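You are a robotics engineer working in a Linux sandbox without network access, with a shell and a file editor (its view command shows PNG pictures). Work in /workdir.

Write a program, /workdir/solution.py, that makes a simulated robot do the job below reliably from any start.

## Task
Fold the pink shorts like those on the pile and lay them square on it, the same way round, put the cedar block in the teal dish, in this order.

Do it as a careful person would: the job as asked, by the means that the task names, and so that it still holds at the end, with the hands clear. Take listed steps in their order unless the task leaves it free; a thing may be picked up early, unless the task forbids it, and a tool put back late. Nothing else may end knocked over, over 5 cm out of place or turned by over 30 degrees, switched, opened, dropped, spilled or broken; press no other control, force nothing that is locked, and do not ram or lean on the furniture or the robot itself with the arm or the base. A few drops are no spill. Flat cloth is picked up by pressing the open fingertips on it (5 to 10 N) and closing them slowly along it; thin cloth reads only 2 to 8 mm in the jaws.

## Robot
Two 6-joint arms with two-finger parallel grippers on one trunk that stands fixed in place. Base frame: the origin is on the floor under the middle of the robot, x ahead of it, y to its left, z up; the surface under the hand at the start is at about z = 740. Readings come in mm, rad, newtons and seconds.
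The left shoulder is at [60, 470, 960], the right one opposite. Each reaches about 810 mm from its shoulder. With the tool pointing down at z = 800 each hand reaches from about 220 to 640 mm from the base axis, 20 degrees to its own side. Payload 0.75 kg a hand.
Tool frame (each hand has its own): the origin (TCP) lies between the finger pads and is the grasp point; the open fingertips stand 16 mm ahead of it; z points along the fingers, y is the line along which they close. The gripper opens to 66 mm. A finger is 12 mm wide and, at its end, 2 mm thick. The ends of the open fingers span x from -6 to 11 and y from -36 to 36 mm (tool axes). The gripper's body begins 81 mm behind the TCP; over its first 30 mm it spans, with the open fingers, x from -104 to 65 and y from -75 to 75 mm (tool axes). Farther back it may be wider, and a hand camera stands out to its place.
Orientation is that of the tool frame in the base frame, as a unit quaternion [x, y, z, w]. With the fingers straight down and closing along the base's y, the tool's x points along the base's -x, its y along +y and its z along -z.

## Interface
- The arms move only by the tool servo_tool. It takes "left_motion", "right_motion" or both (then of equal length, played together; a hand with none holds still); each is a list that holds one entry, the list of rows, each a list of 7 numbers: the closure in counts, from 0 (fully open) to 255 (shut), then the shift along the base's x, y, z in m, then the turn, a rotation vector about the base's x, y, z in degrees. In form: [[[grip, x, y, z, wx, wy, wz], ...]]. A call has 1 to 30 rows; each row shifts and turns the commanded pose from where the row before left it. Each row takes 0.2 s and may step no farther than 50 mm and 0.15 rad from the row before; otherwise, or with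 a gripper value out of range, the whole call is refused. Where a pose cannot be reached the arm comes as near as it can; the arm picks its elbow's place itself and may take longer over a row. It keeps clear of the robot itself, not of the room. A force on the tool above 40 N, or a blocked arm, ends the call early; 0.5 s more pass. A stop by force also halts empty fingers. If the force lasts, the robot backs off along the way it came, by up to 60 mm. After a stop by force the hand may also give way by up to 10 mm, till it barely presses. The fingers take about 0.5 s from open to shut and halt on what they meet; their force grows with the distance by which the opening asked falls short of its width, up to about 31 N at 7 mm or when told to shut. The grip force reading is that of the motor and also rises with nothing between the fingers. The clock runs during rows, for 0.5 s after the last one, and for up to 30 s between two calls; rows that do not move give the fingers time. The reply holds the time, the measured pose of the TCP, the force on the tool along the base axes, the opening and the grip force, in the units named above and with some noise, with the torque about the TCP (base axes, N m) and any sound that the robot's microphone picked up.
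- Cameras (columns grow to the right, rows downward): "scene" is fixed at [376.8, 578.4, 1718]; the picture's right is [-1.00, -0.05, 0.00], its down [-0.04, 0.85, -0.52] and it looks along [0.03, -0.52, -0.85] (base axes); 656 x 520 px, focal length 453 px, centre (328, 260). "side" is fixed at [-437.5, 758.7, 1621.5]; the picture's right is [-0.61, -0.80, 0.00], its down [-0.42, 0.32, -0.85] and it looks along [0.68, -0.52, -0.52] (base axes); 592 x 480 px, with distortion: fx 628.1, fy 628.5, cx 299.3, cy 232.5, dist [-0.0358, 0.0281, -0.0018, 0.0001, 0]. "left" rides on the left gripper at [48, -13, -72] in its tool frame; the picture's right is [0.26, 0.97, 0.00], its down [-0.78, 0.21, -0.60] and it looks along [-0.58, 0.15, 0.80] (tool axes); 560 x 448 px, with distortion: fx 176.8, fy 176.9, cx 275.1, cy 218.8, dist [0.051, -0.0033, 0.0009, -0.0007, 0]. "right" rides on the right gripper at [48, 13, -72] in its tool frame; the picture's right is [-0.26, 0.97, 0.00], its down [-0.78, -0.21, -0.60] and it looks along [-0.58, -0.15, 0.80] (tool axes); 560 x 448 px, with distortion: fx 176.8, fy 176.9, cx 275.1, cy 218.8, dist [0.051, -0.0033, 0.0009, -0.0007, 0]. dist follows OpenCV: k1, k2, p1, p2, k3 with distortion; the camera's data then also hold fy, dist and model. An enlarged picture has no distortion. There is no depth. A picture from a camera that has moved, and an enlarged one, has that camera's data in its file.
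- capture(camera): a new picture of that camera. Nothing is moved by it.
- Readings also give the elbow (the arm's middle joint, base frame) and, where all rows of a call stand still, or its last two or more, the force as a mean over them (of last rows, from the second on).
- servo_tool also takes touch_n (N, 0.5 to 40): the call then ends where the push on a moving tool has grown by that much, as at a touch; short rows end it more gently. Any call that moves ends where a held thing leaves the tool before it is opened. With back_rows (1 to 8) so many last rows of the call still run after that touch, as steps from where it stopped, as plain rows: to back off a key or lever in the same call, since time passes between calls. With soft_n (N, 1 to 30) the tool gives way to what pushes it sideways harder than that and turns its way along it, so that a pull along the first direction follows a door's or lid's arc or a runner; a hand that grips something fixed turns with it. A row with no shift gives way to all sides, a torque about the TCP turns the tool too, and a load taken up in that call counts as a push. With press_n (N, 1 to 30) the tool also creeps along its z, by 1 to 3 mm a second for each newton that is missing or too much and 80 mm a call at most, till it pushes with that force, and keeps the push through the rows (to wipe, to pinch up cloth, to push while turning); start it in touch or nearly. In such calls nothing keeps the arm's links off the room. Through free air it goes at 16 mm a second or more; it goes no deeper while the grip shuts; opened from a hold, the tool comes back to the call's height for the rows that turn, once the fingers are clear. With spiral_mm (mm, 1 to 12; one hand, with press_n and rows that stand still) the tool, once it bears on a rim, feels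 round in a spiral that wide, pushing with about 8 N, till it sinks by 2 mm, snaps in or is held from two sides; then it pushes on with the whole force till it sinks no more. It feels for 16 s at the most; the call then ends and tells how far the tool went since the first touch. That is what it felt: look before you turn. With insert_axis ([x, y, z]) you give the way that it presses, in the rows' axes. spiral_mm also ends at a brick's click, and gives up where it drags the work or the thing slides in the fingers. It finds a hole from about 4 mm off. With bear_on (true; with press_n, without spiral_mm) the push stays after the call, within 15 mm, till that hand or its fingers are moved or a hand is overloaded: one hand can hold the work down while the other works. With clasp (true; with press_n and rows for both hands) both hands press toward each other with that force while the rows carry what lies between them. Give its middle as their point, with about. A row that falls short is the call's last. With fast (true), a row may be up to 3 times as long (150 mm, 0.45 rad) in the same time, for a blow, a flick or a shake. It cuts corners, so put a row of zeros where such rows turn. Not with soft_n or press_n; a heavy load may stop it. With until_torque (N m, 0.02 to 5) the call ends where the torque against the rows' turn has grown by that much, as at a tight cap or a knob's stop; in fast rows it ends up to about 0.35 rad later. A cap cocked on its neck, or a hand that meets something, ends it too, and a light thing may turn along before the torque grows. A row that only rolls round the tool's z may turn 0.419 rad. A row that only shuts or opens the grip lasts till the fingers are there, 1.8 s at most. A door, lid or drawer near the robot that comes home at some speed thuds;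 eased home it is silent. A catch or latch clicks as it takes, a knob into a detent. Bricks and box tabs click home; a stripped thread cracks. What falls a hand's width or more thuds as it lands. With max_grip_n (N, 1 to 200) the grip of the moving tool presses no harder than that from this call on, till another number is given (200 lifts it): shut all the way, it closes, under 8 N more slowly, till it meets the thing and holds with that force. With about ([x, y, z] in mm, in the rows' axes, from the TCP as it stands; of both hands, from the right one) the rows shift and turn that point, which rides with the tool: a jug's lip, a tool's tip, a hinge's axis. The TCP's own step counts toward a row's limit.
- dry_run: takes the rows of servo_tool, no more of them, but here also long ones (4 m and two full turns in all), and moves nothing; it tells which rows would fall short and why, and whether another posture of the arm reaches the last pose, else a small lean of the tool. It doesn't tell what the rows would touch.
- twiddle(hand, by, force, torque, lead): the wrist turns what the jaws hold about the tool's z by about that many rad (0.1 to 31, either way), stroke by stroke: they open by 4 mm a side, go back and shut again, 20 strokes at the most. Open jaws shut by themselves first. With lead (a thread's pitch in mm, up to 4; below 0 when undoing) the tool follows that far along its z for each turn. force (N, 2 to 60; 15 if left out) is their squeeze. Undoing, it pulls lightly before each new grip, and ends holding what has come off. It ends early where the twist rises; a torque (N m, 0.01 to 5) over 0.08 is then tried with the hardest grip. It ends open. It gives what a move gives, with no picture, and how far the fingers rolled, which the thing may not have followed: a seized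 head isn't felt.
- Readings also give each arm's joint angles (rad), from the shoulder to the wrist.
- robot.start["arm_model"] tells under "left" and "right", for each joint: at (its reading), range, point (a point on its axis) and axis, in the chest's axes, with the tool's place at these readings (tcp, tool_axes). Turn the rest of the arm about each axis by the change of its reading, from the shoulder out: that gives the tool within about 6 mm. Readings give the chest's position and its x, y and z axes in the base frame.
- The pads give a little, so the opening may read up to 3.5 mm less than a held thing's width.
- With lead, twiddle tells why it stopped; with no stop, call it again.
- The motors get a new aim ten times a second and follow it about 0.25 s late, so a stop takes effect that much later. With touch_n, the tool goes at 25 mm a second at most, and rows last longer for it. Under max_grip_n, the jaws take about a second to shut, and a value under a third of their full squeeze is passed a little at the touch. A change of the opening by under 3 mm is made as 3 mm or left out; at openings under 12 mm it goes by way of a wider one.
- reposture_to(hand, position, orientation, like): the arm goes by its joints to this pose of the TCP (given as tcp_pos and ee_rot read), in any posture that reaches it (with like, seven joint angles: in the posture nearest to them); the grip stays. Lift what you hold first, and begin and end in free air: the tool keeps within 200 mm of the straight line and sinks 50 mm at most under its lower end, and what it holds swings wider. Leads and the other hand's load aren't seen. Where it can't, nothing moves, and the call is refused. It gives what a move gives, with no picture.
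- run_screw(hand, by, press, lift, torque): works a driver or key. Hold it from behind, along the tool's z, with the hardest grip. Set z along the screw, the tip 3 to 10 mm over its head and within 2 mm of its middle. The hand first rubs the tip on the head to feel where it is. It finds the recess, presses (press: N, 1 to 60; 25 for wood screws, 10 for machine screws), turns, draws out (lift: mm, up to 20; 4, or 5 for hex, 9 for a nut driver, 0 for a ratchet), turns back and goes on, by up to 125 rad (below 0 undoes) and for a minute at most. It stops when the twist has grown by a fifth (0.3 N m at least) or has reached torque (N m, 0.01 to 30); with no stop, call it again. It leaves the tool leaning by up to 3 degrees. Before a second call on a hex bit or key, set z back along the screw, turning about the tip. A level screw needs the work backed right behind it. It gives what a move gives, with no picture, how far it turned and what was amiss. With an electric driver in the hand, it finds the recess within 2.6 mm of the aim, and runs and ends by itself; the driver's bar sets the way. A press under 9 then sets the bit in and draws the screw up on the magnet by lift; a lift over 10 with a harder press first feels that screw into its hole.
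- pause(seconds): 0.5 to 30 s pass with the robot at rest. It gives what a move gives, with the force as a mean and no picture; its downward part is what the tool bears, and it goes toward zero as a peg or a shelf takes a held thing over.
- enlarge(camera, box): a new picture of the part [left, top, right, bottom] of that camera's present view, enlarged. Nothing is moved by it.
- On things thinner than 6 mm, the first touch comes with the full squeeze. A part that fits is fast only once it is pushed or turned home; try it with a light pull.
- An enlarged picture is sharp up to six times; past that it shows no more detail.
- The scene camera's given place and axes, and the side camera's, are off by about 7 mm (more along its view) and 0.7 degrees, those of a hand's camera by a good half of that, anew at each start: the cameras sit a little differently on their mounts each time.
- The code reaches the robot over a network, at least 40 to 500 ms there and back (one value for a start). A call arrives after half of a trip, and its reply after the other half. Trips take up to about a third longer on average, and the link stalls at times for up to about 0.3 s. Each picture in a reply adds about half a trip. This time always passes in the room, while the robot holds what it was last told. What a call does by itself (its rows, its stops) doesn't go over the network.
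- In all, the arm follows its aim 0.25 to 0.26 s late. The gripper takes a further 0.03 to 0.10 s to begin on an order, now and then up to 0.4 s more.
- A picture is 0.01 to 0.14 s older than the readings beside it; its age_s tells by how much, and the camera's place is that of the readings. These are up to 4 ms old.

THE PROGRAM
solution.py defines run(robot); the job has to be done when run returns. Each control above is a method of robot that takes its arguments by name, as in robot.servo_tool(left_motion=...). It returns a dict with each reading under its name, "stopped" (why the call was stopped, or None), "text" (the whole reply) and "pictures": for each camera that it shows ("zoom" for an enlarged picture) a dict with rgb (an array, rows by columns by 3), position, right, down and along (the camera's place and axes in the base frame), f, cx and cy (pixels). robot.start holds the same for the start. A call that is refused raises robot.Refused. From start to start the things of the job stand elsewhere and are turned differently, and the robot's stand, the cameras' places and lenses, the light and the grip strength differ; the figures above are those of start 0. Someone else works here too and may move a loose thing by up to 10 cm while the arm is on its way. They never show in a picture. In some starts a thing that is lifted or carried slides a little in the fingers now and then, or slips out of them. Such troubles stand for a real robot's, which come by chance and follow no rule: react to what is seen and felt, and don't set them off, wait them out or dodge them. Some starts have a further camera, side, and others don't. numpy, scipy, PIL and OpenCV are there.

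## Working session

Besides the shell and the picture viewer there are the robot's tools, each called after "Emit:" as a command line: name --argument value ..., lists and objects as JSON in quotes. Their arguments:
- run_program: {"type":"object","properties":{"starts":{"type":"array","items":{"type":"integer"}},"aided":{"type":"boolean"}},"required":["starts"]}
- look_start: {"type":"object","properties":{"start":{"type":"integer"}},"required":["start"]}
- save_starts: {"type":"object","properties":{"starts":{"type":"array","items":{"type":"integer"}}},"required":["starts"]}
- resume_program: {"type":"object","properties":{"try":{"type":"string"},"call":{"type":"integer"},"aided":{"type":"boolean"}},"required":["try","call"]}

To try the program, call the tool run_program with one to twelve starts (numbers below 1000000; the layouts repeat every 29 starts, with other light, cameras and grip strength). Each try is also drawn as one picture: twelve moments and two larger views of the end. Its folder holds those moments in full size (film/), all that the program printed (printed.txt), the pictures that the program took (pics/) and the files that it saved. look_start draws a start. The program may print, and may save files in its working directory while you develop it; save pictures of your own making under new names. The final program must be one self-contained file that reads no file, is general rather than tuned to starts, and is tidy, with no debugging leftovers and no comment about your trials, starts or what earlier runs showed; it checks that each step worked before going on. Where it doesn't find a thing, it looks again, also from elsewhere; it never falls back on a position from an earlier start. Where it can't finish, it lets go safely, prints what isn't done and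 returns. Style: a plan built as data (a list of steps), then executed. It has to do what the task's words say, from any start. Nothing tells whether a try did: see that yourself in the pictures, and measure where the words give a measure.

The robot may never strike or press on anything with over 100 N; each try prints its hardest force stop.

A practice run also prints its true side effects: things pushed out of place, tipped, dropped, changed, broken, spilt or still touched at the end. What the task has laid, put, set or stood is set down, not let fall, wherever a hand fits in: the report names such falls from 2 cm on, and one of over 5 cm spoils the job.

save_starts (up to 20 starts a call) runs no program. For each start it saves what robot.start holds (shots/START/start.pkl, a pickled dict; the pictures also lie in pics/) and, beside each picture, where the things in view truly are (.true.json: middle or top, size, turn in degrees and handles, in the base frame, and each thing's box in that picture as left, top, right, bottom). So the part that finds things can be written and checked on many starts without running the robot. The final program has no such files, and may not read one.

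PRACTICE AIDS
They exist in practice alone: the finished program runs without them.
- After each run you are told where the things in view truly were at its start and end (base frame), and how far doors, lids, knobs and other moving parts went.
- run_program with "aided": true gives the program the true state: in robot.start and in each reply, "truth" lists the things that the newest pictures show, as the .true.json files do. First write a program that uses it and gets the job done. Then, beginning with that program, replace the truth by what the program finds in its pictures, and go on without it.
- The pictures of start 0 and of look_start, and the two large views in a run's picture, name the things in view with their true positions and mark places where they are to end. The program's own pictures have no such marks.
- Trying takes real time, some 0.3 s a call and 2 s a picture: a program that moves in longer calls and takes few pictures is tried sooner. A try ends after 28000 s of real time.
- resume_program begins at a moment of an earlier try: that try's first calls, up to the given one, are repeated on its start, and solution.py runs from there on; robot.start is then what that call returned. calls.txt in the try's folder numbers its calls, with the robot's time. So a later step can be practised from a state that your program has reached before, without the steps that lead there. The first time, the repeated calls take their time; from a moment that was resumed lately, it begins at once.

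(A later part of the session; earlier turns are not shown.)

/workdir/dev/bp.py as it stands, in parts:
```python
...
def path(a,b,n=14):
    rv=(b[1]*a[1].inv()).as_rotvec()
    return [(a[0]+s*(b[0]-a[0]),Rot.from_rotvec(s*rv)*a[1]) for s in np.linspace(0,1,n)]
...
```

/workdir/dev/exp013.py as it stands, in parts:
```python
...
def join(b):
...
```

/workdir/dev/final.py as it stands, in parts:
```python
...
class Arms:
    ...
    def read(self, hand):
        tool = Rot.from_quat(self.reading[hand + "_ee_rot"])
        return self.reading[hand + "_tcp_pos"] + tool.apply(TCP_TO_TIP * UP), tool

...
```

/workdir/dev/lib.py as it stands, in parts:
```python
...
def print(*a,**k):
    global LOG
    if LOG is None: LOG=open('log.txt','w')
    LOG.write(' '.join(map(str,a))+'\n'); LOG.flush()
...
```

```bash
cd /workdir; cat dev/pin4.py; python3 dev/pin4.py 033 039 040 042 043 044 045 046 2>&1 | tail -90
```

```text
import glob,re,json,sys,os,numpy as np
np.set_printoptions(precision=1,suppress=True,linewidth=200)
rows=[]
for d in sorted(sum([glob.glob(f'/workdir/runs/{r}_start*') for r in sys.argv[1:]],[])):
    if not os.path.exists(d+'/log.txt'): continue
    L=open(d+'/log.txt').read()
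    if 'retreat' not in L or 'SNAP shut' not in L or 'slit 2.0' in L: continue
    T=L[L.index('STEP take_middle'):]; S=lambda t:np.array(json.loads(re.search(rf'SNAP {t} \d+ (\S+)',T)[1])); P,Q,W=S('pressed'),S('shut'),S('test'); T=T[:T.index('SNAP test')]
    pat=r' r(\[\S+\]) e(\S+) F(\S+) w=(\S+) g=\S+ M(\S+) a(\S+) tilt=(\S+)'
    A=[[np.array(json.loads(x),float) for x in m] for m in re.findall(pat,T)]; k=len(re.findall(pat,T[:T.index('SNAP pressed')])); pr,sh,up=A[k-1],A[k],A[k+1]
    rows.append((W[1,1]-P[1,1],f"{d.split('/')[-1]:13} HL {(Q-P)[1]} {(W-P)[1,1]:4d} HR {(Q-P)[0]} {(W-P)[0,1]:4d} tilt {pr[6]:4.1f} {sh[6]:4.1f} x {pr[0][0]:.0f} ez {pr[1][2]:.0f} dy {sh[0][1]-pr[0][1]:2.0f} Fz {pr[2][2]:.0f} Mx {pr[4][0]:5.2f} w {sh[3]} {up[3]}"))
for r in sorted(rows)[::-1]: print(r[1])
033_start62   HL [16 15  1]   15 HR [-2 33 12]  145 tilt  3.0  4.0 x 286 ez 15 dy  2 Fz 17 Mx -0.87 w 3.8 3.8
033_start39   HL [ 9 11  1]   11 HR [-11  32   2]  161 tilt  3.1  3.3 x 307 ez 15 dy  1 Fz 20 Mx -0.97 w 3.4 3.4
040_start241  HL [14 10  0]   10 HR [ 4 23  7]  104 tilt  1.2  2.3 x 258 ez 13 dy  3 Fz 18 Mx -1.13 w 8.1 3.1
039_start6    HL [12  1  6]    1 HR [-10  36  11]  119 tilt  0.7  1.2 x 305 ez 13 dy  2 Fz 16 Mx -0.22 w 6.5 3.1
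043_start281  HL [12 -5 12]  -23 HR [-6 27 11]   26 tilt  0.2  1.0 x 255 ez 13 dy  3 Fz 18 Mx -0.33 w 4.1 4.1
039_start203  HL [17  0 11]  -82 HR [ 1 32 10]   75 tilt  2.4  3.4 x 247 ez 18 dy  3 Fz 23 Mx -1.13 w 3.4 3.4
033_start34   HL [14  0  8]  -91 HR [-2 37 11]   92 tilt  3.4  4.8 x 241 ez 13 dy  4 Fz 18 Mx -0.92 w 4.1 4.1
033_start29   HL [ 12 -10  12]  -93 HR [-2 36 10]   86 tilt  2.4  4.1 x 240 ez 17 dy  7 Fz 24 Mx -1.25 w 4.3 4.3
040_start232  HL [13 -5 12]  -94 HR [-3 33  5]  115 tilt  2.3  3.1 x 253 ez 15 dy  5 Fz 20 Mx -1.04 w 4.3 4.3
043_start282  HL [ 14 -13  12]  -98 HR [ 0 26 13]   90 tilt -0.3  0.1 x 255 ez 15 dy  2 Fz 16 Mx -0.16 w 4.2 4.1
040_start255  HL [13  0 10]  -98 HR [-6 33 10]   97 tilt  1.1  2.0 x 246 ez 13 dy  3 Fz 18 Mx -0.98 w 3.8 3.8
046_start281  HL [ 11 -12  14] -100 HR [-5 28 12]   97 tilt  0.1  0.7 x 255 ez 13 dy  2 Fz 17 Mx -0.15 w 6.1 5.2
033_start16   HL [16 -1 12] -101 HR [-6 38 10]  113 tilt  1.1  2.3 x 251 ez 13 dy  6 Fz 19 Mx -1.05 w 4.3 4.3
040_start245  HL [13 -1  9] -102 HR [-1 31 11]   92 tilt  0.6  1.9 x 254 ez 13 dy  4 Fz 19 Mx -0.62 w 4.2 4.2
033_start40   HL [14 -3 11] -102 HR [-10  34  11]  114 tilt  2.6  3.8 x 250 ez 13 dy  4 Fz 17 Mx -0.90 w 8.4 4.1
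046_start295  HL [12 -3  8] -104 HR [-2 39 12]  101 tilt  1.1  2.2 x 249 ez 13 dy  4 Fz 18 Mx -0.78 w 3.9 3.9
046_start290  HL [14 -7 12] -105 HR [-1 36  8]   96 tilt  1.1  2.4 x 247 ez 15 dy  5 Fz 19 Mx -1.05 w 3.9 3.9
033_start11   HL [14 -7 12] -105 HR [ 0 19  3]   86 tilt  2.9  3.8 x 255 ez 14 dy  3 Fz 17 Mx -0.93 w 6.6 6.4
046_start294  HL [12 -2 11] -106 HR [-5 37  8]  102 tilt  0.9  1.5 x 291 ez 13 dy  3 Fz 17 Mx -0.65 w 4.1 3.8
046_start293  HL [ 11 -11  12] -106 HR [ 2 30 13]   98 tilt  0.6  1.5 x 243 ez 14 dy  3 Fz 16 Mx -0.18 w 4.2 4.2
046_start289  HL [12 -8 13] -106 HR [-3 27 10]  110 tilt  0.6  1.4 x 256 ez 13 dy  3 Fz 18 Mx -0.67 w 4.2 4.1
043_start276  HL [ 10 -11  13] -106 HR [-13  35  14]  109 tilt -0.8  0.0 x 301 ez 13 dy  3 Fz 16 Mx  0.09 w 4.1 4.1
043_start283  HL [12 -3 11] -108 HR [-3 28  8]   96 tilt  1.9  2.8 x 253 ez 13 dy  3 Fz 16 Mx -0.79 w 3.4 3.4
043_start275  HL [ 13 -14  14] -109 HR [-4 32 14]  107 tilt -0.7  0.1 x 263 ez 12 dy  3 Fz 16 Mx  0.05 w 4.2 3.8
040_start252  HL [11 -6 12] -109 HR [ 1 17  8]   84 tilt  0.7  1.5 x 262 ez 13 dy  3 Fz 18 Mx -0.69 w 3.5 3.5
046_start287  HL [ 13 -19  14] -110 HR [-11  34   1]  111 tilt  0.5  1.1 x 313 ez 14 dy  3 Fz 19 Mx -0.65 w 4.1 4.1
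043_start274  HL [11 -8 12] -110 HR [-3 34 13]  106 tilt  0.1  0.8 x 257 ez 13 dy  3 Fz 19 Mx -0.32 w 4.1 4.0
043_start273  HL [  9 -12  10] -110 HR [-1 20  4]   79 tilt  0.9  1.7 x 257 ez 15 dy  3 Fz 20 Mx -0.82 w 3.6 3.5
042_start266  HL [12 -8 11] -110 HR [-3 33 12]  104 tilt  0.0  0.7 x 251 ez 13 dy  2 Fz 16 Mx -0.10 w 4.3 4.1
040_start258  HL [ 13 -13  14] -110 HR [-14  37   2]  113 tilt  1.6  2.3 x 307 ez 15 dy  3 Fz 19 Mx -1.09 w 6.3 5.5
040_start251  HL [10 -7 15] -110 HR [-10  26  11]   79 tilt  1.6  2.4 x 297 ez 15 dy  5 Fz 19 Mx -0.81 w 5.4 4.6
046_start292  HL [ 11 -15  12] -112 HR [-5 31  9]  101 tilt  0.5  1.4 x 250 ez 14 dy  5 Fz 19 Mx -0.67 w 4.0 4.0
039_start14   HL [ 12 -11  12] -112 HR [-1 29 10]  101 tilt  0.4  0.8 x 252 ez 13 dy  3 Fz 19 Mx -0.51 w 4.1 3.8
033_start42   HL [13 -6 12] -112 HR [-1 29  9]  118 tilt  2.4  3.1 x 268 ez 13 dy  3 Fz 19 Mx -0.77 w 8.5 5.6
043_start278  HL [  9 -13  13] -113 HR [-7 28  8]   97 tilt -1.0 -0.4 x 297 ez 12 dy  4 Fz 17 Mx -0.25 w 6.3 4.2
043_start277  HL [ 14 -19  13] -114 HR [-4 32 10]  114 tilt  0.5  1.0 x 249 ez 11 dy  4 Fz 17 Mx -0.54 w 4.8 3.6
040_start257  HL [ 12 -12  12] -114 HR [-1 31 10]   95 tilt  1.5  2.5 x 250 ez 13 dy  3 Fz 18 Mx -0.71 w 4.5 4.2
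046_start288  HL [  8 -17   9] -115 HR [ 6 11  8]   64 tilt -0.3 -0.1 x 244 ez 12 dy  3 Fz 14 Mx  0.14 w 3.4 3.4
046_start285  HL [12 -8 12] -115 HR [-10  31   9]  101 tilt  0.8  1.2 x 302 ez 13 dy  3 Fz 16 Mx -0.67 w 6.2 3.2
040_start249  HL [  9 -18  16] -115 HR [-2 24  7]  108 tilt  1.7  1.9 x 301 ez 14 dy  3 Fz 18 Mx -0.71 w 4.0 4.0
040_start238  HL [ 12 -15  14] -115 HR [-4 32 10]  115 tilt  2.0  2.5 x 301 ez 15 dy  3 Fz 16 Mx -0.70 w 4.2 4.0
039_start200  HL [ 13 -23  13] -115 HR [-2 21 11]  101 tilt  2.0  2.4 x 297 ez 16 dy  2 Fz 20 Mx -0.98 w 4.1 4.1
046_start284  HL [ 10 -12  12] -116 HR [-7 28  9]   92 tilt  0.7  1.1 x 253 ez 12 dy  3 Fz 15 Mx -0.16 w 4.5 4.4
039_start55   HL [ 13 -13  14] -116 HR [-3 19  7]   89 tilt  1.8  2.7 x 304 ez 16 dy  4 Fz 19 Mx -1.00 w 3.6 3.6
039_start223  HL [13 -9 12] -116 HR [-6 36 11]  134 tilt  0.8  1.8 x 265 ez 13 dy  4 Fz 16 Mx -0.57 w 4.3 4.1
043_start280  HL [ 9 -9 11] -117 HR [ 4 13 11]   71 tilt -0.6 -0.1 x 298 ez 15 dy  3 Fz 18 Mx  0.13 w 3.5 3.5
039_start9    HL [ 12 -15  14] -117 HR [-4 29  6]  103 tilt  0.8  2.0 x 259 ez 13 dy  4 Fz 20 Mx -1.03 w 4.0 4.0
040_start247  HL [  9 -12  13] -119 HR [-16  34  13]  106 tilt  0.3  0.8 x 299 ez 13 dy  3 Fz 18 Mx -0.46 w 4.0 4.0
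040_start233  HL [ 14 -11  14] -119 HR [-7 32  2]  112 tilt  1.2  2.1 x 258 ez 15 dy  4 Fz 22 Mx -1.06 w 4.0 4.0
046_start286  HL [ 14 -10  12] -120 HR [-5 25 11]   88 tilt  0.8  1.3 x 255 ez 12 dy  3 Fz 16 Mx -0.05 w 3.5 3.5
042_start262  HL [ 11 -17  13] -120 HR [ 0 26  9]   85 tilt  0.8  1.5 x 253 ez 15 dy  4 Fz 18 Mx -0.46 w 4.0 4.0
043_start291  HL [ 12 -14  12] -122 HR [ 1 19 10]   79 tilt  0.7  1.7 x 267 ez 15 dy  3 Fz 19 Mx -0.76 w 3.5 3.5
039_start129  HL [  6 -14  12] -122 HR [-8 35  6]  106 tilt  0.6  1.9 x 254 ez 13 dy  5 Fz 18 Mx -0.69 w 3.9 3.9
043_start279  HL [12 -9 13] -123 HR [-8 35  9]  100 tilt  0.5  1.5 x 251 ez 13 dy  5 Fz 18 Mx -0.30 w 3.9 3.9
039_start229  HL [ 12 -16  14] -123 HR [-3 33  5]  108 tilt  1.6  2.8 x 304 ez 15 dy  6 Fz 19 Mx -0.87 w 4.3 4.3
039_start218  HL [  9 -18  14] -125 HR [-15  35   7]  102 tilt  1.3  2.3 x 278 ez 13 dy  3 Fz 19 Mx -0.94 w 5.5 4.7
042_start269  HL [ 11 -13  14] -127 HR [-5 31  8]   99 tilt  0.3  1.1 x 252 ez 13 dy  5 Fz 18 Mx -0.33 w 4.0 4.0
033_start45   HL [ 11 -13  13] -127 HR [-3 31  9]  109 tilt  1.2  1.9 x 249 ez 13 dy  3 Fz 15 Mx -0.83 w 3.8 3.8
042_start270  HL [ 12 -15  14] -128 HR [-7 34  6]  100 tilt  0.5  1.6 x 259 ez 15 dy  4 Fz 20 Mx -0.87 w 4.4 4.3
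039_start216  HL [ 12 -14  13] -128 HR [-6 35  6]  107 tilt  1.0  1.8 x 262 ez 13 dy  5 Fz 19 Mx -0.52 w 4.2 4.2
033_start38   HL [ 12 -17  13] -129 HR [-2 20  1]  118 tilt  2.9  3.7 x 258 ez 15 dy  3 Fz 16 Mx -1.01 w 12.8 8.1
033_start65   HL [16  9  8] -157 HR [-4 28  4]   25 tilt  3.2  4.3 x 313 ez 13 dy  3 Fz 20 Mx -0.87 w 2.9 2.9
```

```bash
cd /workdir; ls runs | sed 's/_start.*//' | uniq -c | tail -25; ls runs/048_start309 runs/048_start310; cat runs/048_start309/printed.txt runs/048_start310/printed.txt; sed -n 1,60p runs/048_start309/calls.txt | cut -c1-200
```

```text
     12 025
     12 026
     12 027
      1 028
      1 029
      1 030
      1 031
     12 032
     12 033
     12 034
      3 035
     12 036
     12 037
     12 038
     12 039
     12 040
     12 041
      4 042
     12 043
      1 044
      1 045
     12 046
     12 047
     12 048
      1 049
runs/048_start309:
calls.txt
film
film.png
pics
printed.txt
solution.py

runs/048_start310:
calls.txt
film
film.png
pics
printed.txt
solution.py
The folded shorts seem to lie up to 19 mm off the pile's edges.
The folded shorts seem to lie up to 18 mm off the pile's edges.
1 3.1 s servo_tool
2 3.4 s capture
3 3.9 s capture
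4 4.5 s capture
5 5.0 s capture
6 8.3 s servo_tool
7 8.6 s capture
8 9.2 s capture
9 9.8 s capture
10 13.4 s servo_tool
11 13.6 s capture
12 14.2 s capture
13 14.9 s capture
14 17.4 s servo_tool
15 18.9 s servo_tool
16 20.3 s servo_tool
17 21.5 s servo_tool
18 23.1 s servo_tool
19 23.4 s capture
20 24.0 s capture
21 24.7 s capture
22 27.9 s servo_tool
23 29.3 s servo_tool
24 30.8 s servo_tool
25 33.6 s servo_tool
26 34.9 s servo_tool
27 37.2 s servo_tool
28 37.5 s capture
29 38.1 s capture
30 38.7 s capture
31 39.3 s capture
32 43.5 s servo_tool
33 44.9 s servo_tool
34 46.3 s servo_tool
35 47.3 s servo_tool
36 48.9 s servo_tool
37 50.1 s servo_tool
38 52.3 s servo_tool
39 52.5 s capture
40 53.1 s capture
41 53.7 s capture
42 54.3 s capture
43 58.6 s servo_tool
44 60.0 s servo_tool
45 63.0 s servo_tool
46 65.2 s servo_tool
47 65.5 s capture
48 66.0 s capture
49 66.7 s capture
50 68.5 s servo_tool
51 69.9 s servo_tool
52 73.5 s servo_tool
53 75.7 s servo_tool
54 77.1 s servo_tool
55 78.5 s servo_tool
56 81.1 s servo_tool
57 82.5 s servo_tool
58 83.8 s servo_tool
59 84.8 s servo_tool
60 87.0 s servo_tool
```

```bash
cd /workdir; ls runs/049*; cat runs/049*/printed.txt | cut -c1-300 | head -40; grep -n "tilt" dev/harness.py | cut -c1-400; diff dev/p3_040.py dev/p3_043.py | head -80
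```

```text
calls.txt
film
film.png
pics
printed.txt
solution.py
start 6.8 10.5 [400.8, 181.6, 782.5] [401.5, 14.5, 783.2] [5.6, 9.3, -6.5] 20.1
6.8 10.5 [397.2, 182.8, 819.7] [401.3, 15.5, 820.5] None
6.8 10.5 [398.9, 182.8, 858.8] [402.2, 17.3, 859.6] None
6.8 10.5 [399.7, 182.0, 897.9] [404.0, 20.4, 919.7] None
23:                        Q=R.from_quat(r[h+'_ee_rot']); o.append(f"{h[0]}{I(a.true(h,(tip,Q))[0])} e{I(tip-a.sent[h][0])} F{I(r[h+'_contact_force'])} w={r[h+'_grip_width']} g={r[h+'_grasp_force']} M{I(r[h+'_torque'],2)} a{I((Q*a.sent[h][1].inv()).as_rotvec(degrees=True),1)} tilt={np.degrees(np.arcsin(a.true(h,(tip,Q))[1].apply([0,1,0])[2])):.1f}")
9c9
< CROSS = 26 - PILE_SIZE[0]                       # where the cross line is taken
---
> CROSS = 22 - PILE_SIZE[0]                       # where the cross line is taken
12c12
< LET_GO = 46 - PILE_SIZE[0] / 2                  # where on the pile the hands end, as the fold reaches past them
---
> LET_GO = 42 - PILE_SIZE[0] / 2                  # where on the pile the hands end, as the fold reaches past them
47c47
<         self.pile_shape = PILE
---
>         self.pile_shape, self.push_level = PILE, TABLE + 6
125c125
<         """The hands on the middle line; the right one is canted a little, so that its fingers bear alike on both legs."""
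---
>         """The hands on the middle line, their fingers closing across it."""
127c127
<         near_tool = turn(1.0, line.u) * inward(near, line.yaw)
---
>         near_tool = within_reach(RIGHT, near, inward(near, line.yaw), line.v, line.u, limits=(8, 3))
129c129,148
<         return {RIGHT: (near, within_reach(RIGHT, near, near_tool, line.v, line.u, limits=(8, 3))), LEFT: (far, far_tool)}
---
>         return {RIGHT: (near, near_tool), LEFT: (far, far_tool)}
> 
>     def see_middle(self):
>         """Look from close by; returns the pose of the shorts and two places: on the slit between the legs, and on the seam."""
>         shorts = Frame(*self.shorts[:3])
>         spots = self.middle_spots(shorts.at(NEAR_PINCH, 0, CLOTH), shorts.at(FAR_PINCH, 0, CLOTH))
>         for views_left, aside in ((1, [15, -25, 130]), (0, [35, 10, 150])):
>             self.arms.move({LEFT: (spots[LEFT][0] + [-70, 60, 150], spots[LEFT][1]),
>                             RIGHT: (spots[RIGHT][0] + aside, spots[RIGHT][1])})
>             pose = self.eyes.sight(JOINED, HANDS, least=0.35)
>             if pose is None:
>                 continue
>             seam = JOINED.place(pose, [(u, 0, 2) for u in np.arange(FAR_PINCH, -150, -3)])
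>             far = seam[np.argmax(np.linalg.norm((seam - SHOULDER[LEFT])[:, :2], axis=1) < 702)]
>             near = JOINED.place(pose, (NEAR_PINCH, 0, 2))
>             line = Frame(near[0], near[1], heading(far - near))
>             slit = find_slit(self.eyes.pictures[1], line)
>             if slit is not None or not views_left:
>                 return pose, line.at(max(0, 228 - near[0]), slit or 0.0, CLOTH), far
>         raise Failed("the shorts are not to be seen with their legs together")
133,145c152,154
<         arms, shorts = self.arms, Frame(*self.shorts[:3])
<         spots = self.middle_spots(shorts.at(NEAR_PINCH, 0, CLOTH), shorts.at(FAR_PINCH, 0, CLOTH))
<         arms.move({LEFT: (spots[LEFT][0] + [-70, 60, 150], spots[LEFT][1]),
<                    RIGHT: (spots[RIGHT][0] + [15, -25, 130], spots[RIGHT][1])})
<         pose = self.eyes.sight(JOINED, HANDS)
<         if pose is None:
<             raise Failed("the shorts are not to be seen with their legs together")
<         seam = JOINED.place(pose, [(u, 0, 2) for u in np.arange(FAR_PINCH, -150, -3)])
<         far = seam[np.argmax(np.linalg.norm((seam - SHOULDER[LEFT])[:, :2], axis=1) < 702)]
<         near = JOINED.place(pose, (NEAR_PINCH, 0, 2))
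<         line = Frame(near[0], near[1], heading(far - near))
<         near = line.at(max(0, 228 - near[0]), find_slit(self.eyes.pictures[1], line) or 0.0, CLOTH)
<         self.line = line = Frame(near[0], near[1], line.yaw)
---
>         arms = self.arms
>         pose, near, far = self.see_middle()
>         self.line = line = Frame(near[0], near[1], heading(far - near))
246c255
<         level = TABLE + 6
---
>         level = self.push_level
253a263,264
>         if arms.reading["stopped"]:         # keep the fingertips farther from the table from now on
>             self.push_level = min(level + 2, TABLE + 10)
273c284,293
<     def move_pile(self, goal, least_x=0.0):
---
>     def push_back(self, distance):
>         """One push toward the robot, as near the middle of the pile's far side as the block leaves room."""
>         pile, places = self.pile, np.arange(-25.0, 111.0)
>         block = self.eyes.find(BLOCK, self.eyes.pictures)
>         if block is not None and pile.local(block)[0] < 250:
>             places = places[np.abs(places - pile.local(block)[1]) > 52]
>         note("n:", f"back {distance:.0f} at {places[np.abs(places - 12).argmin()]};")
>         self.push(Frame(*pile.at(-distance, 0)[:2], pile.yaw), np.array([163.0, places[np.abs(places - 12).argmin()]]), 0)
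> 
```

```bash
cd /workdir; cat dev/harness.py; cat dev/cw.py; python3 dev/cw.py 039 040 042 043 046 | tail -70
```

```text
"""logging only"""
import os,sys,time,pickle,numpy as np,json
START=int(os.getcwd().split('start')[-1].split('_')[0])
LOG=open('log.txt','w'); T0=time.time(); truth={}; ST={}
def log(*a): LOG.write(' '.join(map(str,a))+'\n'); LOG.flush()
def I(a,n=0): return str((np.round(np.array(a,float),n) if n else np.round(np.array(a,float)).astype(int)).tolist()).replace(' ','')
class Wrap:
    def __init__(s,r): s._r=r; s.start=r.start; s.Refused=r.Refused; s.n=0; s.take(r.start)
    def take(s,r):
        for t in r.get('truth') or []: truth.setdefault(t['name'],{}).update(t)
    def __getattr__(s,k):
        f=getattr(s._r,k)
        def call(**kw):
            r=f(**kw); s.n+=1; s.take(r)
            if k=='servo_tool':
                a=ST['job'].arms; fr=sys._getframe(1)
                while fr.f_code.co_name in('move','grip','<genexpr>'): fr=fr.f_back
                o=[]
                for h in('left','right'):
                    if h+'_motion' in kw:
                        from scipy.spatial.transform import Rotation as R
                        tip=np.array(r[h+'_tcp_pos'])+R.from_quat(r[h+'_ee_rot']).apply([0,0,16])
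                        Q=R.from_quat(r[h+'_ee_rot']); o.append(f"{h[0]}{I(a.true(h,(tip,Q))[0])} e{I(tip-a.sent[h][0])} F{I(r[h+'_contact_force'])} w={r[h+'_grip_width']} g={r[h+'_grasp_force']} M{I(r[h+'_torque'],2)} a{I((Q*a.sent[h][1].inv()).as_rotvec(degrees=True),1)} tilt={np.degrees(np.arcsin(a.true(h,(tip,Q))[1].apply([0,1,0])[2])):.1f}")
                x=' | '.join(l[:200] for l in r['text'].split('\n') if ': [' not in l and not l.startswith(('t:','left_g','right_g','stopped','stops so')))
                log(s.n,f"{fr.f_code.co_name}:{fr.f_lineno} t={r['t']}",*o,('!! '+(r['stopped'] or '')[:80]+x) if r['stopped'] or x else '')
            return r
        return call
def install(m,robot):
    w=Wrap(robot); names={id(v):k for k,v in vars(m).items() if type(v).__name__=='Shape'}
    def note(kind,*a):
        if kind=='job': ST['job']=a[0]
        elif kind=='find':
            shape,pose,match,share,P=a; e=ST['job'].eyes.errors; n=names.get(id(shape),'PACKET'); t=''
            tn={'PILE':'folded blue shorts','PACKET':'folded blue shorts','BLOCK':'cedar block','DISH':'teal dish'}.get(n)
            if tn and 'centre' in truth.get(tn,{}): t='err'+I([*(pose[:2]-truth[tn]['centre'][:2]),(pose[2]-truth[tn]['yaw']+45)%90-45],1)
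            log(' FIND',n,I(pose,1),t,round(float(match),2),round(float(share),2),*[p.camera[0]+I(p.error-e[p.camera]-ST['job'].arms.joint_error(p.camera),1)+'off'+I(p.error[3:]) for p in P if p.camera in('left','right')])
        elif kind=='snap':
            for c in ('scene',)+(('right',) if a[0] in('end','test','failed','test2','hang2','pressed','shut') else ()): w.capture(camera=c)
            t=truth.get('pink shorts')
            if t:
                log(' SNAP',a[0],w.n,I(t['own_corners']),I(t['neck']),t['top_z'])
                b=truth.get('folded blue shorts')
                if a[0] in('end','hang2','laid2','final') and b:
                    F=m.Frame(*b['centre'][:2],b['yaw']+90); P=np.array(t['own_corners']+[t['neck']]); q=F.local(P)+[139,-158.5]
                    log(' RESULT',a[0],'HR,HL,WL,WR,S',I(np.c_[q,P[:,2]-772]),t['top_z']-772,'C'+I(F.local(np.array(t['corners']))+[139,-158.5]),'pile',I(b['centre'][:2]),b['yaw']+90)
            pickle.dump((ST['job'].eyes.errors,truth,ST['job'].pile),open('state.pkl','wb')) if 0 else None
            json.dump(dict(errors={k:v.tolist() for k,v in ST.get('cal',{}).items()},truth=truth,pile=ST['job'].pile and [ST['job'].pile.x,ST['job'].pile.y,ST['job'].pile.yaw]),open('state.json','w'))
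        elif kind=='truth':
            w.capture(camera='scene'); t=truth['pink shorts']; return np.array(t['own_corners']+[t['neck']])
        elif kind=='step':
            log('STEP',a[0],f'W={time.time()-T0:.0f}')
            if a[0]=='clear_dish':
                j=ST['job']; t=truth.get('pink shorts'); ST['cal']={k:v+(j.arms.joint_error(k) if k in m.HANDS else 0) for k,v in j.eyes.errors.items()}
                log(' CAL',I(j.shorts,1),t and I(j.shorts[:2]-t['neck'][:2]),*[k+I(v,1) for k,v in ST['cal'].items()],I(list(j.arms.offsets.values()),1))
            if a[0]=='fetch_pile': note('snap','halved')
        else: log(' '+kind,*[I(x,1) if not isinstance(x,str) else x for x in a])
    m.note=note; m.print=lambda *a:(log('PRINT',*a),print(*a))
    return w
import glob,re,sys,os,json,numpy as np
rows=[]
for d in sorted(sum([glob.glob(f'/workdir/runs/{r}_start*') for r in sys.argv[1:]],[])):
    if not os.path.exists(d+'/log.txt'): continue
    L=open(d+'/log.txt').read()
    if 'STEP take_across' not in L or 'STEP lay_on_pile' not in L: continue
    T=L[L.index('STEP take_across'):L.index('STEP let_go')] if 'STEP let_go' in L else ''
    def W(tag): 
        o=[]
        for l in T.split('\n'):
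            if re.match(rf'\d+ {tag}:',l): o.append('/'.join(re.findall(r' w=(\S+)',l)))
        return o
    m=re.search(r'RESULT end \S+ (\S+)',L); R=np.array(json.loads(m[1])) if m else None
    pin=W('pinch'); 
    rows.append((min(float(x.split('/')[-1]) for x in W('take_across') or ['99']),f"{d[14:]:13} shut {[p for p in pin if float(p.split('/')[0])<25]} test {W('take_across')} raise {W('raise_across')} lay {W('lay_on_pile')[:2]} hem {R[:2,:2].tolist() if m else ''}"))
for r in sorted(rows): print(r[1].replace("'",""))
042_start270  shut [7.7/4.9] test [7.5/4.9] raise [7.5/4.7] lay [7.5/4.5, 7.4/4.7] hem [[217, -297], [248, -296]]
043_start277  shut [5.6/5.9] test [5.6/5.9] raise [5.6/5.9] lay [5.6/5.9, 5.3/5.9] hem [[191, -300], [207, -313]]
046_start288  shut [8.6/8.2] test [8.4/6.0] raise [8.4/6.0] lay [8.2/6.0, 8.4/6.0] hem [[162, -286], [181, -299]]
040_start245  shut [11.0/6.2] test [8.6/6.1] raise [8.3/6.1] lay [8.2/6.1, 8.2/5.9] hem [[190, -310], [208, -326]]
042_start269  shut [8.6/6.4] test [7.5/6.2] raise [7.3/6.2] lay [6.8/6.2, 7.0/6.2] hem [[169, -251], [213, -301]]
040_start252  shut [9.5/9.0] test [8.3/6.4] raise [6.9/6.4] lay [6.9/6.4, 6.6/6.4] hem [[196, -315], [221, -312]]
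043_start291  shut [7.0/6.7] test [6.7/6.4] raise [6.7/6.4] lay [6.7/6.4, 6.7/6.4] hem [[157, -285], [200, -309]]
046_start287  shut [9.3/6.4] test [6.7/6.4] raise [6.7/6.4] lay [6.7/6.4, 6.7/6.4] hem [[194, -299], [190, -312]]
039_start203  shut [8.8/7.0] test [8.4/6.5] raise [8.2/6.5] lay [6.5/6.5, 6.5/6.3] hem [[182, -321], [209, -306]]
040_start249  shut [6.0/6.5] test [6.0/6.5] raise [6.0/6.2] lay [5.8/6.2, 5.8/6.2] hem [[194, -291], [213, -317]]
046_start289  shut [8.0/7.4] test [6.7/6.5] raise [6.6/6.4] lay [6.6/6.4, 6.6/6.4] hem [[165, -278], [194, -319]]
039_start129  shut [9.4/7.0] test [8.6/6.6] raise [8.6/7.0] lay [7.8/7.0, 7.4/7.0] hem [[170, -321], [176, -336]]
040_start251  shut [7.8/7.1] test [7.5/6.6] raise [7.5/6.6] lay [7.3/6.6, 7.3/6.5] hem [[207, -297], [234, -307]]
042_start262  shut [10.3/10.3] test [7.2/6.7] raise [7.0/6.7] lay [6.8/6.5, 7.0/6.5] hem [[177, -306], [205, -306]]
043_start276  shut [10.4/6.7] test [6.7/6.7] raise [6.3/6.7] lay [6.3/6.7, 6.7/6.7] hem [[186, -300], [178, -326]]
043_start281  shut [7.4/6.8] test [7.0/6.7] raise [7.0/6.5] lay [7.0/6.3, 7.0/6.3] hem [[226, -277], [231, -301]]
043_start283  shut [7.6/7.0] test [7.4/6.7] raise [6.5/6.7] lay [6.5/6.7, 6.7/6.5] hem [[195, -310], [224, -295]]
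039_start223  shut [7.0/7.4] test [6.8/6.8] raise [6.8/6.8] lay [6.7/6.8, 6.8/6.8] hem [[200, -325], [193, -341]]
046_start292  shut [6.8/6.8] test [6.8/6.8] raise [6.8/6.8] lay [6.8/6.5, 6.8/6.5] hem [[172, -300], [186, -308]]
040_start238  shut [7.9/7.6] test [7.6/6.9] raise [7.6/6.5] lay [7.6/6.5, 7.9/6.5] hem [[190, -312], [188, -318]]
043_start279  shut [7.8/6.9] test [7.5/6.9] raise [7.5/6.6] lay [7.2/6.6, 7.5/6.6] hem [[173, -302], [199, -311]]
039_start14   shut [10.5/7.3] test [7.3/7.0] raise [7.0/6.8] lay [6.8/6.5, 6.8/6.8] hem [[199, -311], [203, -323]]
039_start229  shut [8.6/7.0] test [6.6/7.0] raise [6.6/7.0] lay [6.2/7.0, 6.6/7.0] hem [[203, -311], [217, -307]]
040_start255  shut [9.4/10.8] test [7.7/7.0] raise [7.7/6.6] lay [7.7/6.6, 7.7/6.6] hem [[168, -271], [217, -307]]
043_start278  shut [8.4/10.5] test [7.7/7.0] raise [7.3/7.0] lay [6.6/7.0, 6.6/7.0] hem [[170, -289], [184, -317]]
043_start280  shut [6.2/10.0] test [6.0/7.0] raise [6.0/6.8] lay [6.0/6.8, 5.8/6.8] hem [[170, -322], [198, -310]]
046_start281  shut [8.6/10.1] test [7.6/7.0] raise [7.4/6.8] lay [7.0/6.8, 7.2/6.8] hem [[188, -300], [200, -321]]
046_start286  shut [10.1/7.0] test [8.2/7.0] raise [7.4/6.6] lay [7.4/6.6, 7.0/6.6] hem [[194, -300], [200, -319]]
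046_start290  shut [6.6/9.0] test [6.6/7.0] raise [6.6/7.0] lay [6.6/7.0, 6.6/7.0] hem [[177, -283], [204, -307]]
039_start55   shut [10.0/7.6] test [7.6/7.2] raise [7.6/7.2] lay [7.8/7.0, 8.0/7.2] hem [[206, -307], [222, -293]]
042_start266  shut [7.2/11.6] test [7.0/7.2] raise [7.0/7.2] lay [7.0/7.2, 7.0/7.2] hem [[185, -296], [191, -302]]
043_start275  shut [7.6/7.2] test [6.8/7.2] raise [6.5/6.8] lay [6.5/6.8, 6.5/6.8] hem [[187, -313], [199, -312]]
046_start284  shut [8.2/7.8] test [7.9/7.2] raise [7.7/6.8] lay [7.5/6.8, 7.7/6.9] hem [[182, -286], [207, -309]]
046_start285  shut [10.8/9.8] test [10.0/7.2] raise [9.8/7.0] lay [9.5/7.0, 9.2/7.0] hem [[209, -292], [208, -313]]
043_start273  shut [8.1/7.6] test [7.7/7.4] raise [7.7/7.6] lay [7.4/7.4, 7.6/7.1] hem [[164, -272], [191, -316]]
043_start282  shut [10.2/10.6] test [7.3/7.4] raise [7.1/7.3] lay [7.1/7.1, 7.1/7.3] hem [[192, -305], [190, -306]]
046_start295  shut [8.4/7.8] test [8.4/7.5] raise [7.2/7.5] lay [6.9/7.5, 7.2/7.5] hem [[191, -301], [207, -309]]
040_start233  shut [8.4/7.6] test [7.2/7.6] raise [7.2/7.2] lay [7.2/7.0, 7.2/7.2] hem [[197, -317], [223, -318]]
046_start293  shut [6.3/9.8] test [6.3/7.7] raise [6.3/7.3] lay [6.3/7.3, 5.9/7.3] hem [[167, -276], [185, -315]]
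039_start44   shut [8.5/8.5] test [8.2/7.8] raise [8.2/7.5] lay [8.0/7.0, 8.2/7.0] hem [[180, -292], [198, -324]]
039_start9    shut [10.6/10.6] test [8.2/7.8] raise [8.0/7.4] lay [8.0/7.2, 6.8/7.2] hem [[207, -311], [188, -335]]
040_start232  shut [7.4/9.8] test [6.6/7.8] raise [6.6/7.4] lay [6.6/7.4, 6.6/7.4] hem [[191, -309], [200, -322]]
046_start294  shut [8.1/8.4] test [7.8/7.8] raise [7.6/7.8] lay [7.6/7.8, 7.8/7.8] hem [[130, -256], [184, -316]]
039_start200  shut [8.2/9.5] test [8.0/8.0] raise [7.7/7.7] lay [7.5/7.6, 7.5/7.7] hem [[206, -307], [209, -322]]
039_start216  shut [8.0/8.6] test [7.7/8.0] raise [7.7/8.0] lay [7.7/8.0, 7.7/8.0] hem [[187, -322], [195, -332]]
040_start257  shut [10.2/11.2] test [9.6/8.0] raise [9.3/7.7] lay [8.6/7.4, 9.0/7.7] hem [[175, -290], [183, -319]]
039_start218  shut [9.0/8.2] test [7.0/8.2] raise [6.6/8.2] lay [6.6/7.8, 6.6/7.4] hem [[210, -314], [329, -116]]
040_start247  shut [6.8/8.7] test [6.8/8.4] raise [6.8/8.1] lay [6.8/7.8, 7.1/7.8] hem [[206, -301], [202, -319]]
040_start258  shut [7.8/8.9] test [7.4/8.5] raise [7.4/7.8] lay [7.4/7.8, 7.0/7.8] hem [[209, -304], [206, -316]]
043_start274  shut [9.1/10.3] test [8.6/9.8] raise [8.6/9.6] lay [8.6/9.4, 8.5/9.4] hem [[159, -261], [191, -321]]
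```

```bash
cd /workdir; cat > dev/ct.py <<'E'
import glob,re,sys,os,json,numpy as np
rows=[]
pat=r' ([lr])(\[\S+\]) e(\S+) F(\S+) w=(\S+) g=\S+ M(\S+) a(\S+) tilt=(\S+)'
for d in sorted(sum([glob.glob(f'/workdir/runs/{r}_start*') for r in sys.argv[1:]],[])):
    if not os.path.exists(d+'/log.txt'): continue
    L=open(d+'/log.txt').read()
    if 'STEP take_across' not in L or 'STEP lay_on_pile' not in L: continue
    T=L[L.index('STEP take_across'):L.index('STEP raise_across')]
    ls=[l for l in T.split('\n') if re.match(r'\d+ pinch:',l)]
    ta=[l for l in T.split('\n') if re.match(r'\d+ take_across:',l)]
    if len(ls)<5: continue
    pre=re.findall(pat,ls[3]); sh=re.findall(pat,ls[4]); up=re.findall(pat,ta[0])
    M=L[L.index('STEP take_middle'):L.index('STEP halve')]
    ml=[l for l in M.split('\n') if re.match(r'\d+ pinch:',l)]
    mp=re.findall(pat,ml[0])
    s=f"{d[14:]:13}"
    for a,b,c in zip(pre,sh,up):
        s+=f" {a[0]} tilt {float(a[7]):4.1f} My {json.loads(a[5])[1]:5.2f} Fz {json.loads(a[3])[2]:2d} ez {json.loads(a[2])[2]:2d} w {b[4]:>4} {c[4]:>4} |"
    s+=' mid '+' '.join(f"{a[0]} {a[7]} w{a[4]}" for a in mp)
    rows.append((float(pre[-1][7]),s))
for r in sorted(rows): print(r[1])
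E
python3 dev/ct.py 039 040 042 043 046
```

```text
042_start266  l tilt -0.7 My  0.20 Fz 21 ez 12 w  7.2  7.0 | r tilt -0.9 My  0.66 Fz 19 ez 11 w 11.6  7.2 | mid l -0.7 w7.0 r 0.7 w4.3
043_start280  l tilt -0.5 My  0.03 Fz 16 ez 10 w  6.2  6.0 | r tilt -0.7 My  0.31 Fz 16 ez 14 w 10.0  7.0 | mid l -0.2 w3.8 r -0.1 w3.5
043_start282  l tilt -0.4 My -0.02 Fz 18 ez 13 w 10.2  7.3 | r tilt -0.7 My  0.56 Fz 16 ez 14 w 10.6  7.4 | mid l -1.2 w6.2 r 0.1 w4.2
040_start245  l tilt  0.3 My  0.43 Fz 13 ez 10 w 11.0  8.6 | r tilt -0.6 My  0.29 Fz  6 ez 11 w  6.2  6.1 | mid l -0.7 w5.0 r 1.9 w4.2
040_start247  l tilt -0.8 My -0.05 Fz 16 ez 11 w  6.8  6.8 | r tilt -0.6 My  0.29 Fz 12 ez  9 w  8.7  8.4 | mid l -0.8 w3.7 r 0.8 w4.0
040_start251  l tilt  0.6 My  0.50 Fz 13 ez 11 w  7.8  7.5 | r tilt -0.6 My -0.04 Fz 10 ez 14 w  7.1  6.6 | mid l -0.7 w4.4 r 2.4 w5.4
043_start276  l tilt -0.6 My  0.11 Fz 17 ez 12 w 10.4  6.7 | r tilt -0.6 My  0.06 Fz 10 ez  9 w  6.7  6.7 | mid l -0.4 w4.4 r 0.0 w4.1
043_start278  l tilt  0.4 My  0.23 Fz 16 ez 11 w  8.4  7.7 | r tilt -0.6 My  0.19 Fz  9 ez 13 w 10.5  7.0 | mid l -0.6 w4.9 r -0.4 w6.3
039_start14   l tilt -0.8 My  0.14 Fz 19 ez 13 w 10.5  7.3 | r tilt -0.5 My  0.61 Fz 15 ez 12 w  7.3  7.0 | mid l -0.7 w4.6 r 0.8 w4.1
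043_start273  l tilt  0.1 My  0.46 Fz 18 ez 12 w  8.1  7.7 | r tilt -0.5 My  0.43 Fz 12 ez 15 w  7.6  7.4 | mid l -0.6 w4.8 r 1.7 w3.6
043_start275  l tilt -0.8 My  0.03 Fz 16 ez 12 w  7.6  6.8 | r tilt -0.5 My  0.64 Fz 18 ez 12 w  7.2  7.2 | mid l -0.6 w4.9 r 0.1 w4.2
046_start285  l tilt  0.4 My  0.34 Fz 15 ez 10 w 10.8 10.0 | r tilt -0.5 My  0.32 Fz 10 ez 13 w  9.8  7.2 | mid l -0.3 w4.5 r 1.2 w6.2
046_start294  l tilt -0.5 My -0.11 Fz 17 ez 12 w  8.1  7.8 | r tilt -0.5 My  0.37 Fz 14 ez 11 w  8.4  7.8 | mid l -0.5 w5.1 r 1.5 w4.1
039_start44   l tilt  0.1 My  0.61 Fz 17 ez 13 w  8.5  8.2 | r tilt -0.4 My  0.33 Fz  9 ez 11 w  8.5  7.8 | mid l -0.8 w4.5 r 3.7 w3.2
042_start269  l tilt -0.0 My  0.41 Fz 16 ez 12 w  8.6  7.5 | r tilt -0.4 My  0.26 Fz  9 ez 11 w  6.4  6.2 | mid l -0.5 w4.8 r 1.1 w4.0
046_start288  l tilt -0.2 My -0.03 Fz 19 ez 14 w  8.6  8.4 | r tilt -0.4 My  0.45 Fz 15 ez 12 w  8.2  6.0 | mid l -1.0 w4.8 r -0.1 w3.4
046_start292  l tilt  0.1 My  0.45 Fz 18 ez 12 w  6.8  6.8 | r tilt -0.4 My  0.22 Fz 10 ez 15 w  6.8  6.8 | mid l -0.5 w4.7 r 1.4 w4.0
046_start281  l tilt  0.2 My  0.31 Fz 12 ez  8 w  8.6  7.6 | r tilt -0.3 My  0.05 Fz  6 ez 10 w 10.1  7.0 | mid l -0.7 w5.6 r 0.7 w6.1
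046_start295  l tilt -0.7 My  0.25 Fz 17 ez 12 w  8.4  8.4 | r tilt -0.3 My  0.45 Fz 15 ez 10 w  7.8  7.5 | mid l -0.4 w4.8 r 2.2 w3.9
040_start238  l tilt  0.4 My  0.73 Fz 21 ez 15 w  7.9  7.6 | r tilt -0.2 My  0.15 Fz  6 ez 10 w  7.6  6.9 | mid l -0.3 w4.5 r 2.5 w4.2
046_start290  l tilt -1.0 My  0.06 Fz 17 ez 12 w  6.6  6.6 | r tilt -0.2 My  0.52 Fz 16 ez 14 w  9.0  7.0 | mid l -0.6 w6.2 r 2.4 w3.9
039_start203  l tilt -1.0 My -0.01 Fz 20 ez 13 w  8.8  8.4 | r tilt  0.0 My  0.45 Fz 18 ez 15 w  7.0  6.5 | mid l -0.7 w4.6 r 3.4 w3.4
040_start232  l tilt -0.8 My -0.01 Fz 18 ez 12 w  7.4  6.6 | r tilt  0.0 My  0.33 Fz 13 ez 14 w  9.8  7.8 | mid l -0.7 w5.1 r 3.1 w4.3
039_start216  l tilt -1.3 My  0.52 Fz 18 ez 12 w  8.0  7.7 | r tilt  0.1 My  0.08 Fz 15 ez 11 w  8.6  8.0 | mid l -0.7 w6.1 r 1.8 w4.2
043_start274  l tilt -0.8 My  0.20 Fz 15 ez  9 w  9.1  8.6 | r tilt  0.1 My  0.11 Fz 13 ez 10 w 10.3  9.8 | mid l -0.5 w6.1 r 0.8 w4.1
039_start129  l tilt -1.4 My  0.58 Fz 16 ez 11 w  9.4  8.6 | r tilt  0.2 My  0.38 Fz 12 ez 10 w  7.0  6.6 | mid l -1.0 w4.7 r 1.9 w3.9
040_start252  l tilt -0.7 My  0.02 Fz 15 ez 13 w  9.5  8.3 | r tilt  0.2 My  0.12 Fz 11 ez 11 w  9.0  6.4 | mid l -0.8 w4.8 r 1.5 w3.5
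039_start223  l tilt -1.5 My  0.57 Fz 20 ez 13 w  7.0  6.8 | r tilt  0.3 My  0.11 Fz 14 ez 11 w  7.4  6.8 | mid l -0.8 w4.9 r 1.8 w4.3
040_start233  l tilt -1.0 My  0.02 Fz 11 ez 11 w  8.4  7.2 | r tilt  0.3 My  0.43 Fz 17 ez 15 w  7.6  7.6 | mid l -0.3 w5.0 r 2.1 w4.0
046_start284  l tilt -0.8 My  0.07 Fz 15 ez 12 w  8.2  7.9 | r tilt  0.3 My  0.36 Fz 14 ez 12 w  7.8  7.2 | mid l -0.8 w5.3 r 1.1 w4.5
040_start255  l tilt -0.9 My  0.06 Fz 12 ez 13 w  9.4  7.7 | r tilt  0.4 My  0.13 Fz 15 ez 12 w 10.8  7.0 | mid l -0.6 w4.9 r 2.0 w3.8
043_start291  l tilt -1.1 My -0.18 Fz 15 ez 11 w  7.0  6.7 | r tilt  0.4 My  0.32 Fz 16 ez 15 w  6.7  6.4 | mid l -0.9 w4.9 r 1.7 w3.5
040_start249  l tilt -0.4 My -0.08 Fz 15 ez 12 w  6.0  6.0 | r tilt  0.5 My -0.01 Fz 13 ez 13 w  6.5  6.5 | mid l -0.2 w4.2 r 1.9 w4.0
040_start258  l tilt -0.6 My -0.05 Fz 16 ez 12 w  7.8  7.4 | r tilt  0.5 My  0.13 Fz 14 ez 14 w  8.9  8.5 | mid l -0.7 w4.1 r 2.3 w6.3
046_start287  l tilt -0.5 My -0.07 Fz 18 ez 12 w  9.3  6.7 | r tilt  0.5 My  0.14 Fz 16 ez 14 w  6.4  6.4 | mid l -0.2 w4.3 r 1.1 w4.1
039_start218  l tilt -0.8 My  0.06 Fz 13 ez  9 w  9.0  7.0 | r tilt  0.6 My  0.04 Fz 14 ez 10 w  8.2  8.2 | mid l -0.7 w6.2 r 2.3 w5.5
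039_start9    l tilt -1.0 My  0.07 Fz 15 ez 11 w 10.6  8.2 | r tilt  0.6 My  0.51 Fz 15 ez 12 w 10.6  7.8 | mid l -0.9 w4.8 r 2.0 w4.0
043_start279  l tilt -0.8 My  0.11 Fz 12 ez 11 w  7.8  7.5 | r tilt  0.6 My  0.05 Fz 13 ez 12 w  6.9  6.9 | mid l -0.9 w4.8 r 1.5 w3.9
039_start55   l tilt -1.1 My  0.07 Fz 16 ez 12 w 10.0  7.6 | r tilt  0.7 My  0.40 Fz 16 ez 14 w  7.6  7.2 | mid l -0.7 w4.4 r 2.7 w3.6
046_start293  l tilt -0.6 My  0.04 Fz 17 ez 12 w  6.3  6.3 | r tilt  0.7 My  0.02 Fz 12 ez 11 w  9.8  7.7 | mid l -0.5 w4.9 r 1.5 w4.2
042_start262  l tilt -0.9 My  0.13 Fz 16 ez 11 w 10.3  7.2 | r tilt  0.8 My  0.07 Fz 16 ez 15 w 10.3  6.7 | mid l -0.7 w4.8 r 1.5 w4.0
043_start277  l tilt -0.4 My -0.02 Fz 14 ez 11 w  5.6  5.6 | r tilt  0.8 My  0.10 Fz 13 ez 12 w  5.9  5.9 | mid l -0.3 w4.8 r 1.0 w4.8
046_start286  l tilt -0.9 My  0.03 Fz 16 ez 12 w 10.1  8.2 | r tilt  0.8 My -0.01 Fz 13 ez 11 w  7.0  7.0 | mid l -1.2 w5.1 r 1.3 w3.5
039_start200  l tilt -1.2 My  0.18 Fz 18 ez 13 w  8.2  8.0 | r tilt  0.9 My  0.19 Fz 13 ez 15 w  9.5  8.0 | mid l -0.4 w4.3 r 2.4 w4.1
039_start229  l tilt -0.5 My  0.02 Fz 16 ez 10 w  8.6  6.6 | r tilt  0.9 My  0.26 Fz 16 ez 14 w  7.0  7.0 | mid l -0.5 w4.7 r 2.8 w4.3
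040_start257  l tilt -0.6 My  0.07 Fz 15 ez 12 w 10.2  9.6 | r tilt  1.0 My -0.12 Fz 13 ez 11 w 11.2  8.0 | mid l -0.7 w5.1 r 2.5 w4.5
042_start270  l tilt -0.7 My  0.11 Fz 12 ez  9 w  7.7  7.5 | r tilt  1.2 My -0.04 Fz 13 ez 11 w  4.9  4.9 | mid l -0.5 w4.7 r 1.6 w4.4
046_start289  l tilt -0.7 My  0.04 Fz 17 ez 11 w  8.0  6.7 | r tilt  1.2 My  0.07 Fz 12 ez  9 w  7.4  6.5 | mid l -0.6 w5.0 r 1.4 w4.2
043_start283  l tilt -0.6 My  0.04 Fz 14 ez 11 w  7.6  7.4 | r tilt  1.3 My  0.08 Fz 10 ez 10 w  7.0  6.7 | mid l -0.7 w5.1 r 2.8 w3.4
043_start281  l tilt -1.0 My  0.05 Fz 12 ez 16 w  7.4  7.0 | r tilt  2.2 My -0.09 Fz 15 ez 10 w  6.8  6.7 | mid l -0.6 w5.8 r 1.0 w4.1
```

```bash
cd /workdir; grep -n "def pinch" -A18 dev/p2.py; grep -n "arms.pinch" -B3 -A4 dev/p3.py
```

```text
386:    def pinch(self, spots, depth, first=OPEN):
387-        """Gather flat cloth between the fingers; a part stroke to the opening first deepens the catch."""
388-        if not self.press(spots, depth):
389-            return False
390-        note("snap", "pressed")
391-        if first < OPEN:
392-            down, up = self.shifted(spots, 0), self.shifted(spots, 40 * UP)
393-            self.grip(spots, first)
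394-            self.move(up, step=25)
395-            self.move({hand: (*up[hand], OPEN) for hand in spots})
396-            self.move(down, step=15)
397-        self.grip(spots, 0.0, max_grip_n=28)
398-        note("snap", "shut")
399-        return True
400-
401-
402-class Eyes:
403-    """Finds things. The first survey learns each camera's error; each later one tells where the fingertips truly are."""
404-
153-        pose, near, far = self.see_middle()
154-        self.line = line = Frame(near[0], near[1], heading(far - near))
155-        self.spots = self.middle_spots(near - 3 * line.v, far - 3 * line.v)
156:        if not arms.pinch(self.spots, depth=12):
157-            raise Failed("the middle line of the shorts is out of reach")
158-        self.span = np.linalg.norm(arms.tip(LEFT) - arms.tip(RIGHT)) + 2
159-        high, low = at_height(near + [20, 0, 0], 895), at_height(far, 785)
160-        if not arms.move(self.carry(high, low), step=25):       # the right hand tilts out from under the left arm
--
356-        tip = spots[RIGHT][0]
357-        spots[RIGHT] = (tip, within_reach(RIGHT, tip, attitude(line.yaw + 90), line.u, line.v, ratio=9))
358-        empty = [arms.opening[hand] > 0 for hand in HANDS]
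359:        if not arms.pinch({hand: spots[hand] for hand in compress(HANDS, empty)}, depth=10, first=PART_STROKE):
360-            raise Failed("the cross line of the shorts is out of reach")
361-        self.holds = np.where(empty, line.local([arms.tip(hand) for hand in HANDS])[:, 1] + [-1.5, 1.5], self.holds)
362-        arms.move(self.on_cross_line(785), step=25)
363-        note("snap", "test2")
```

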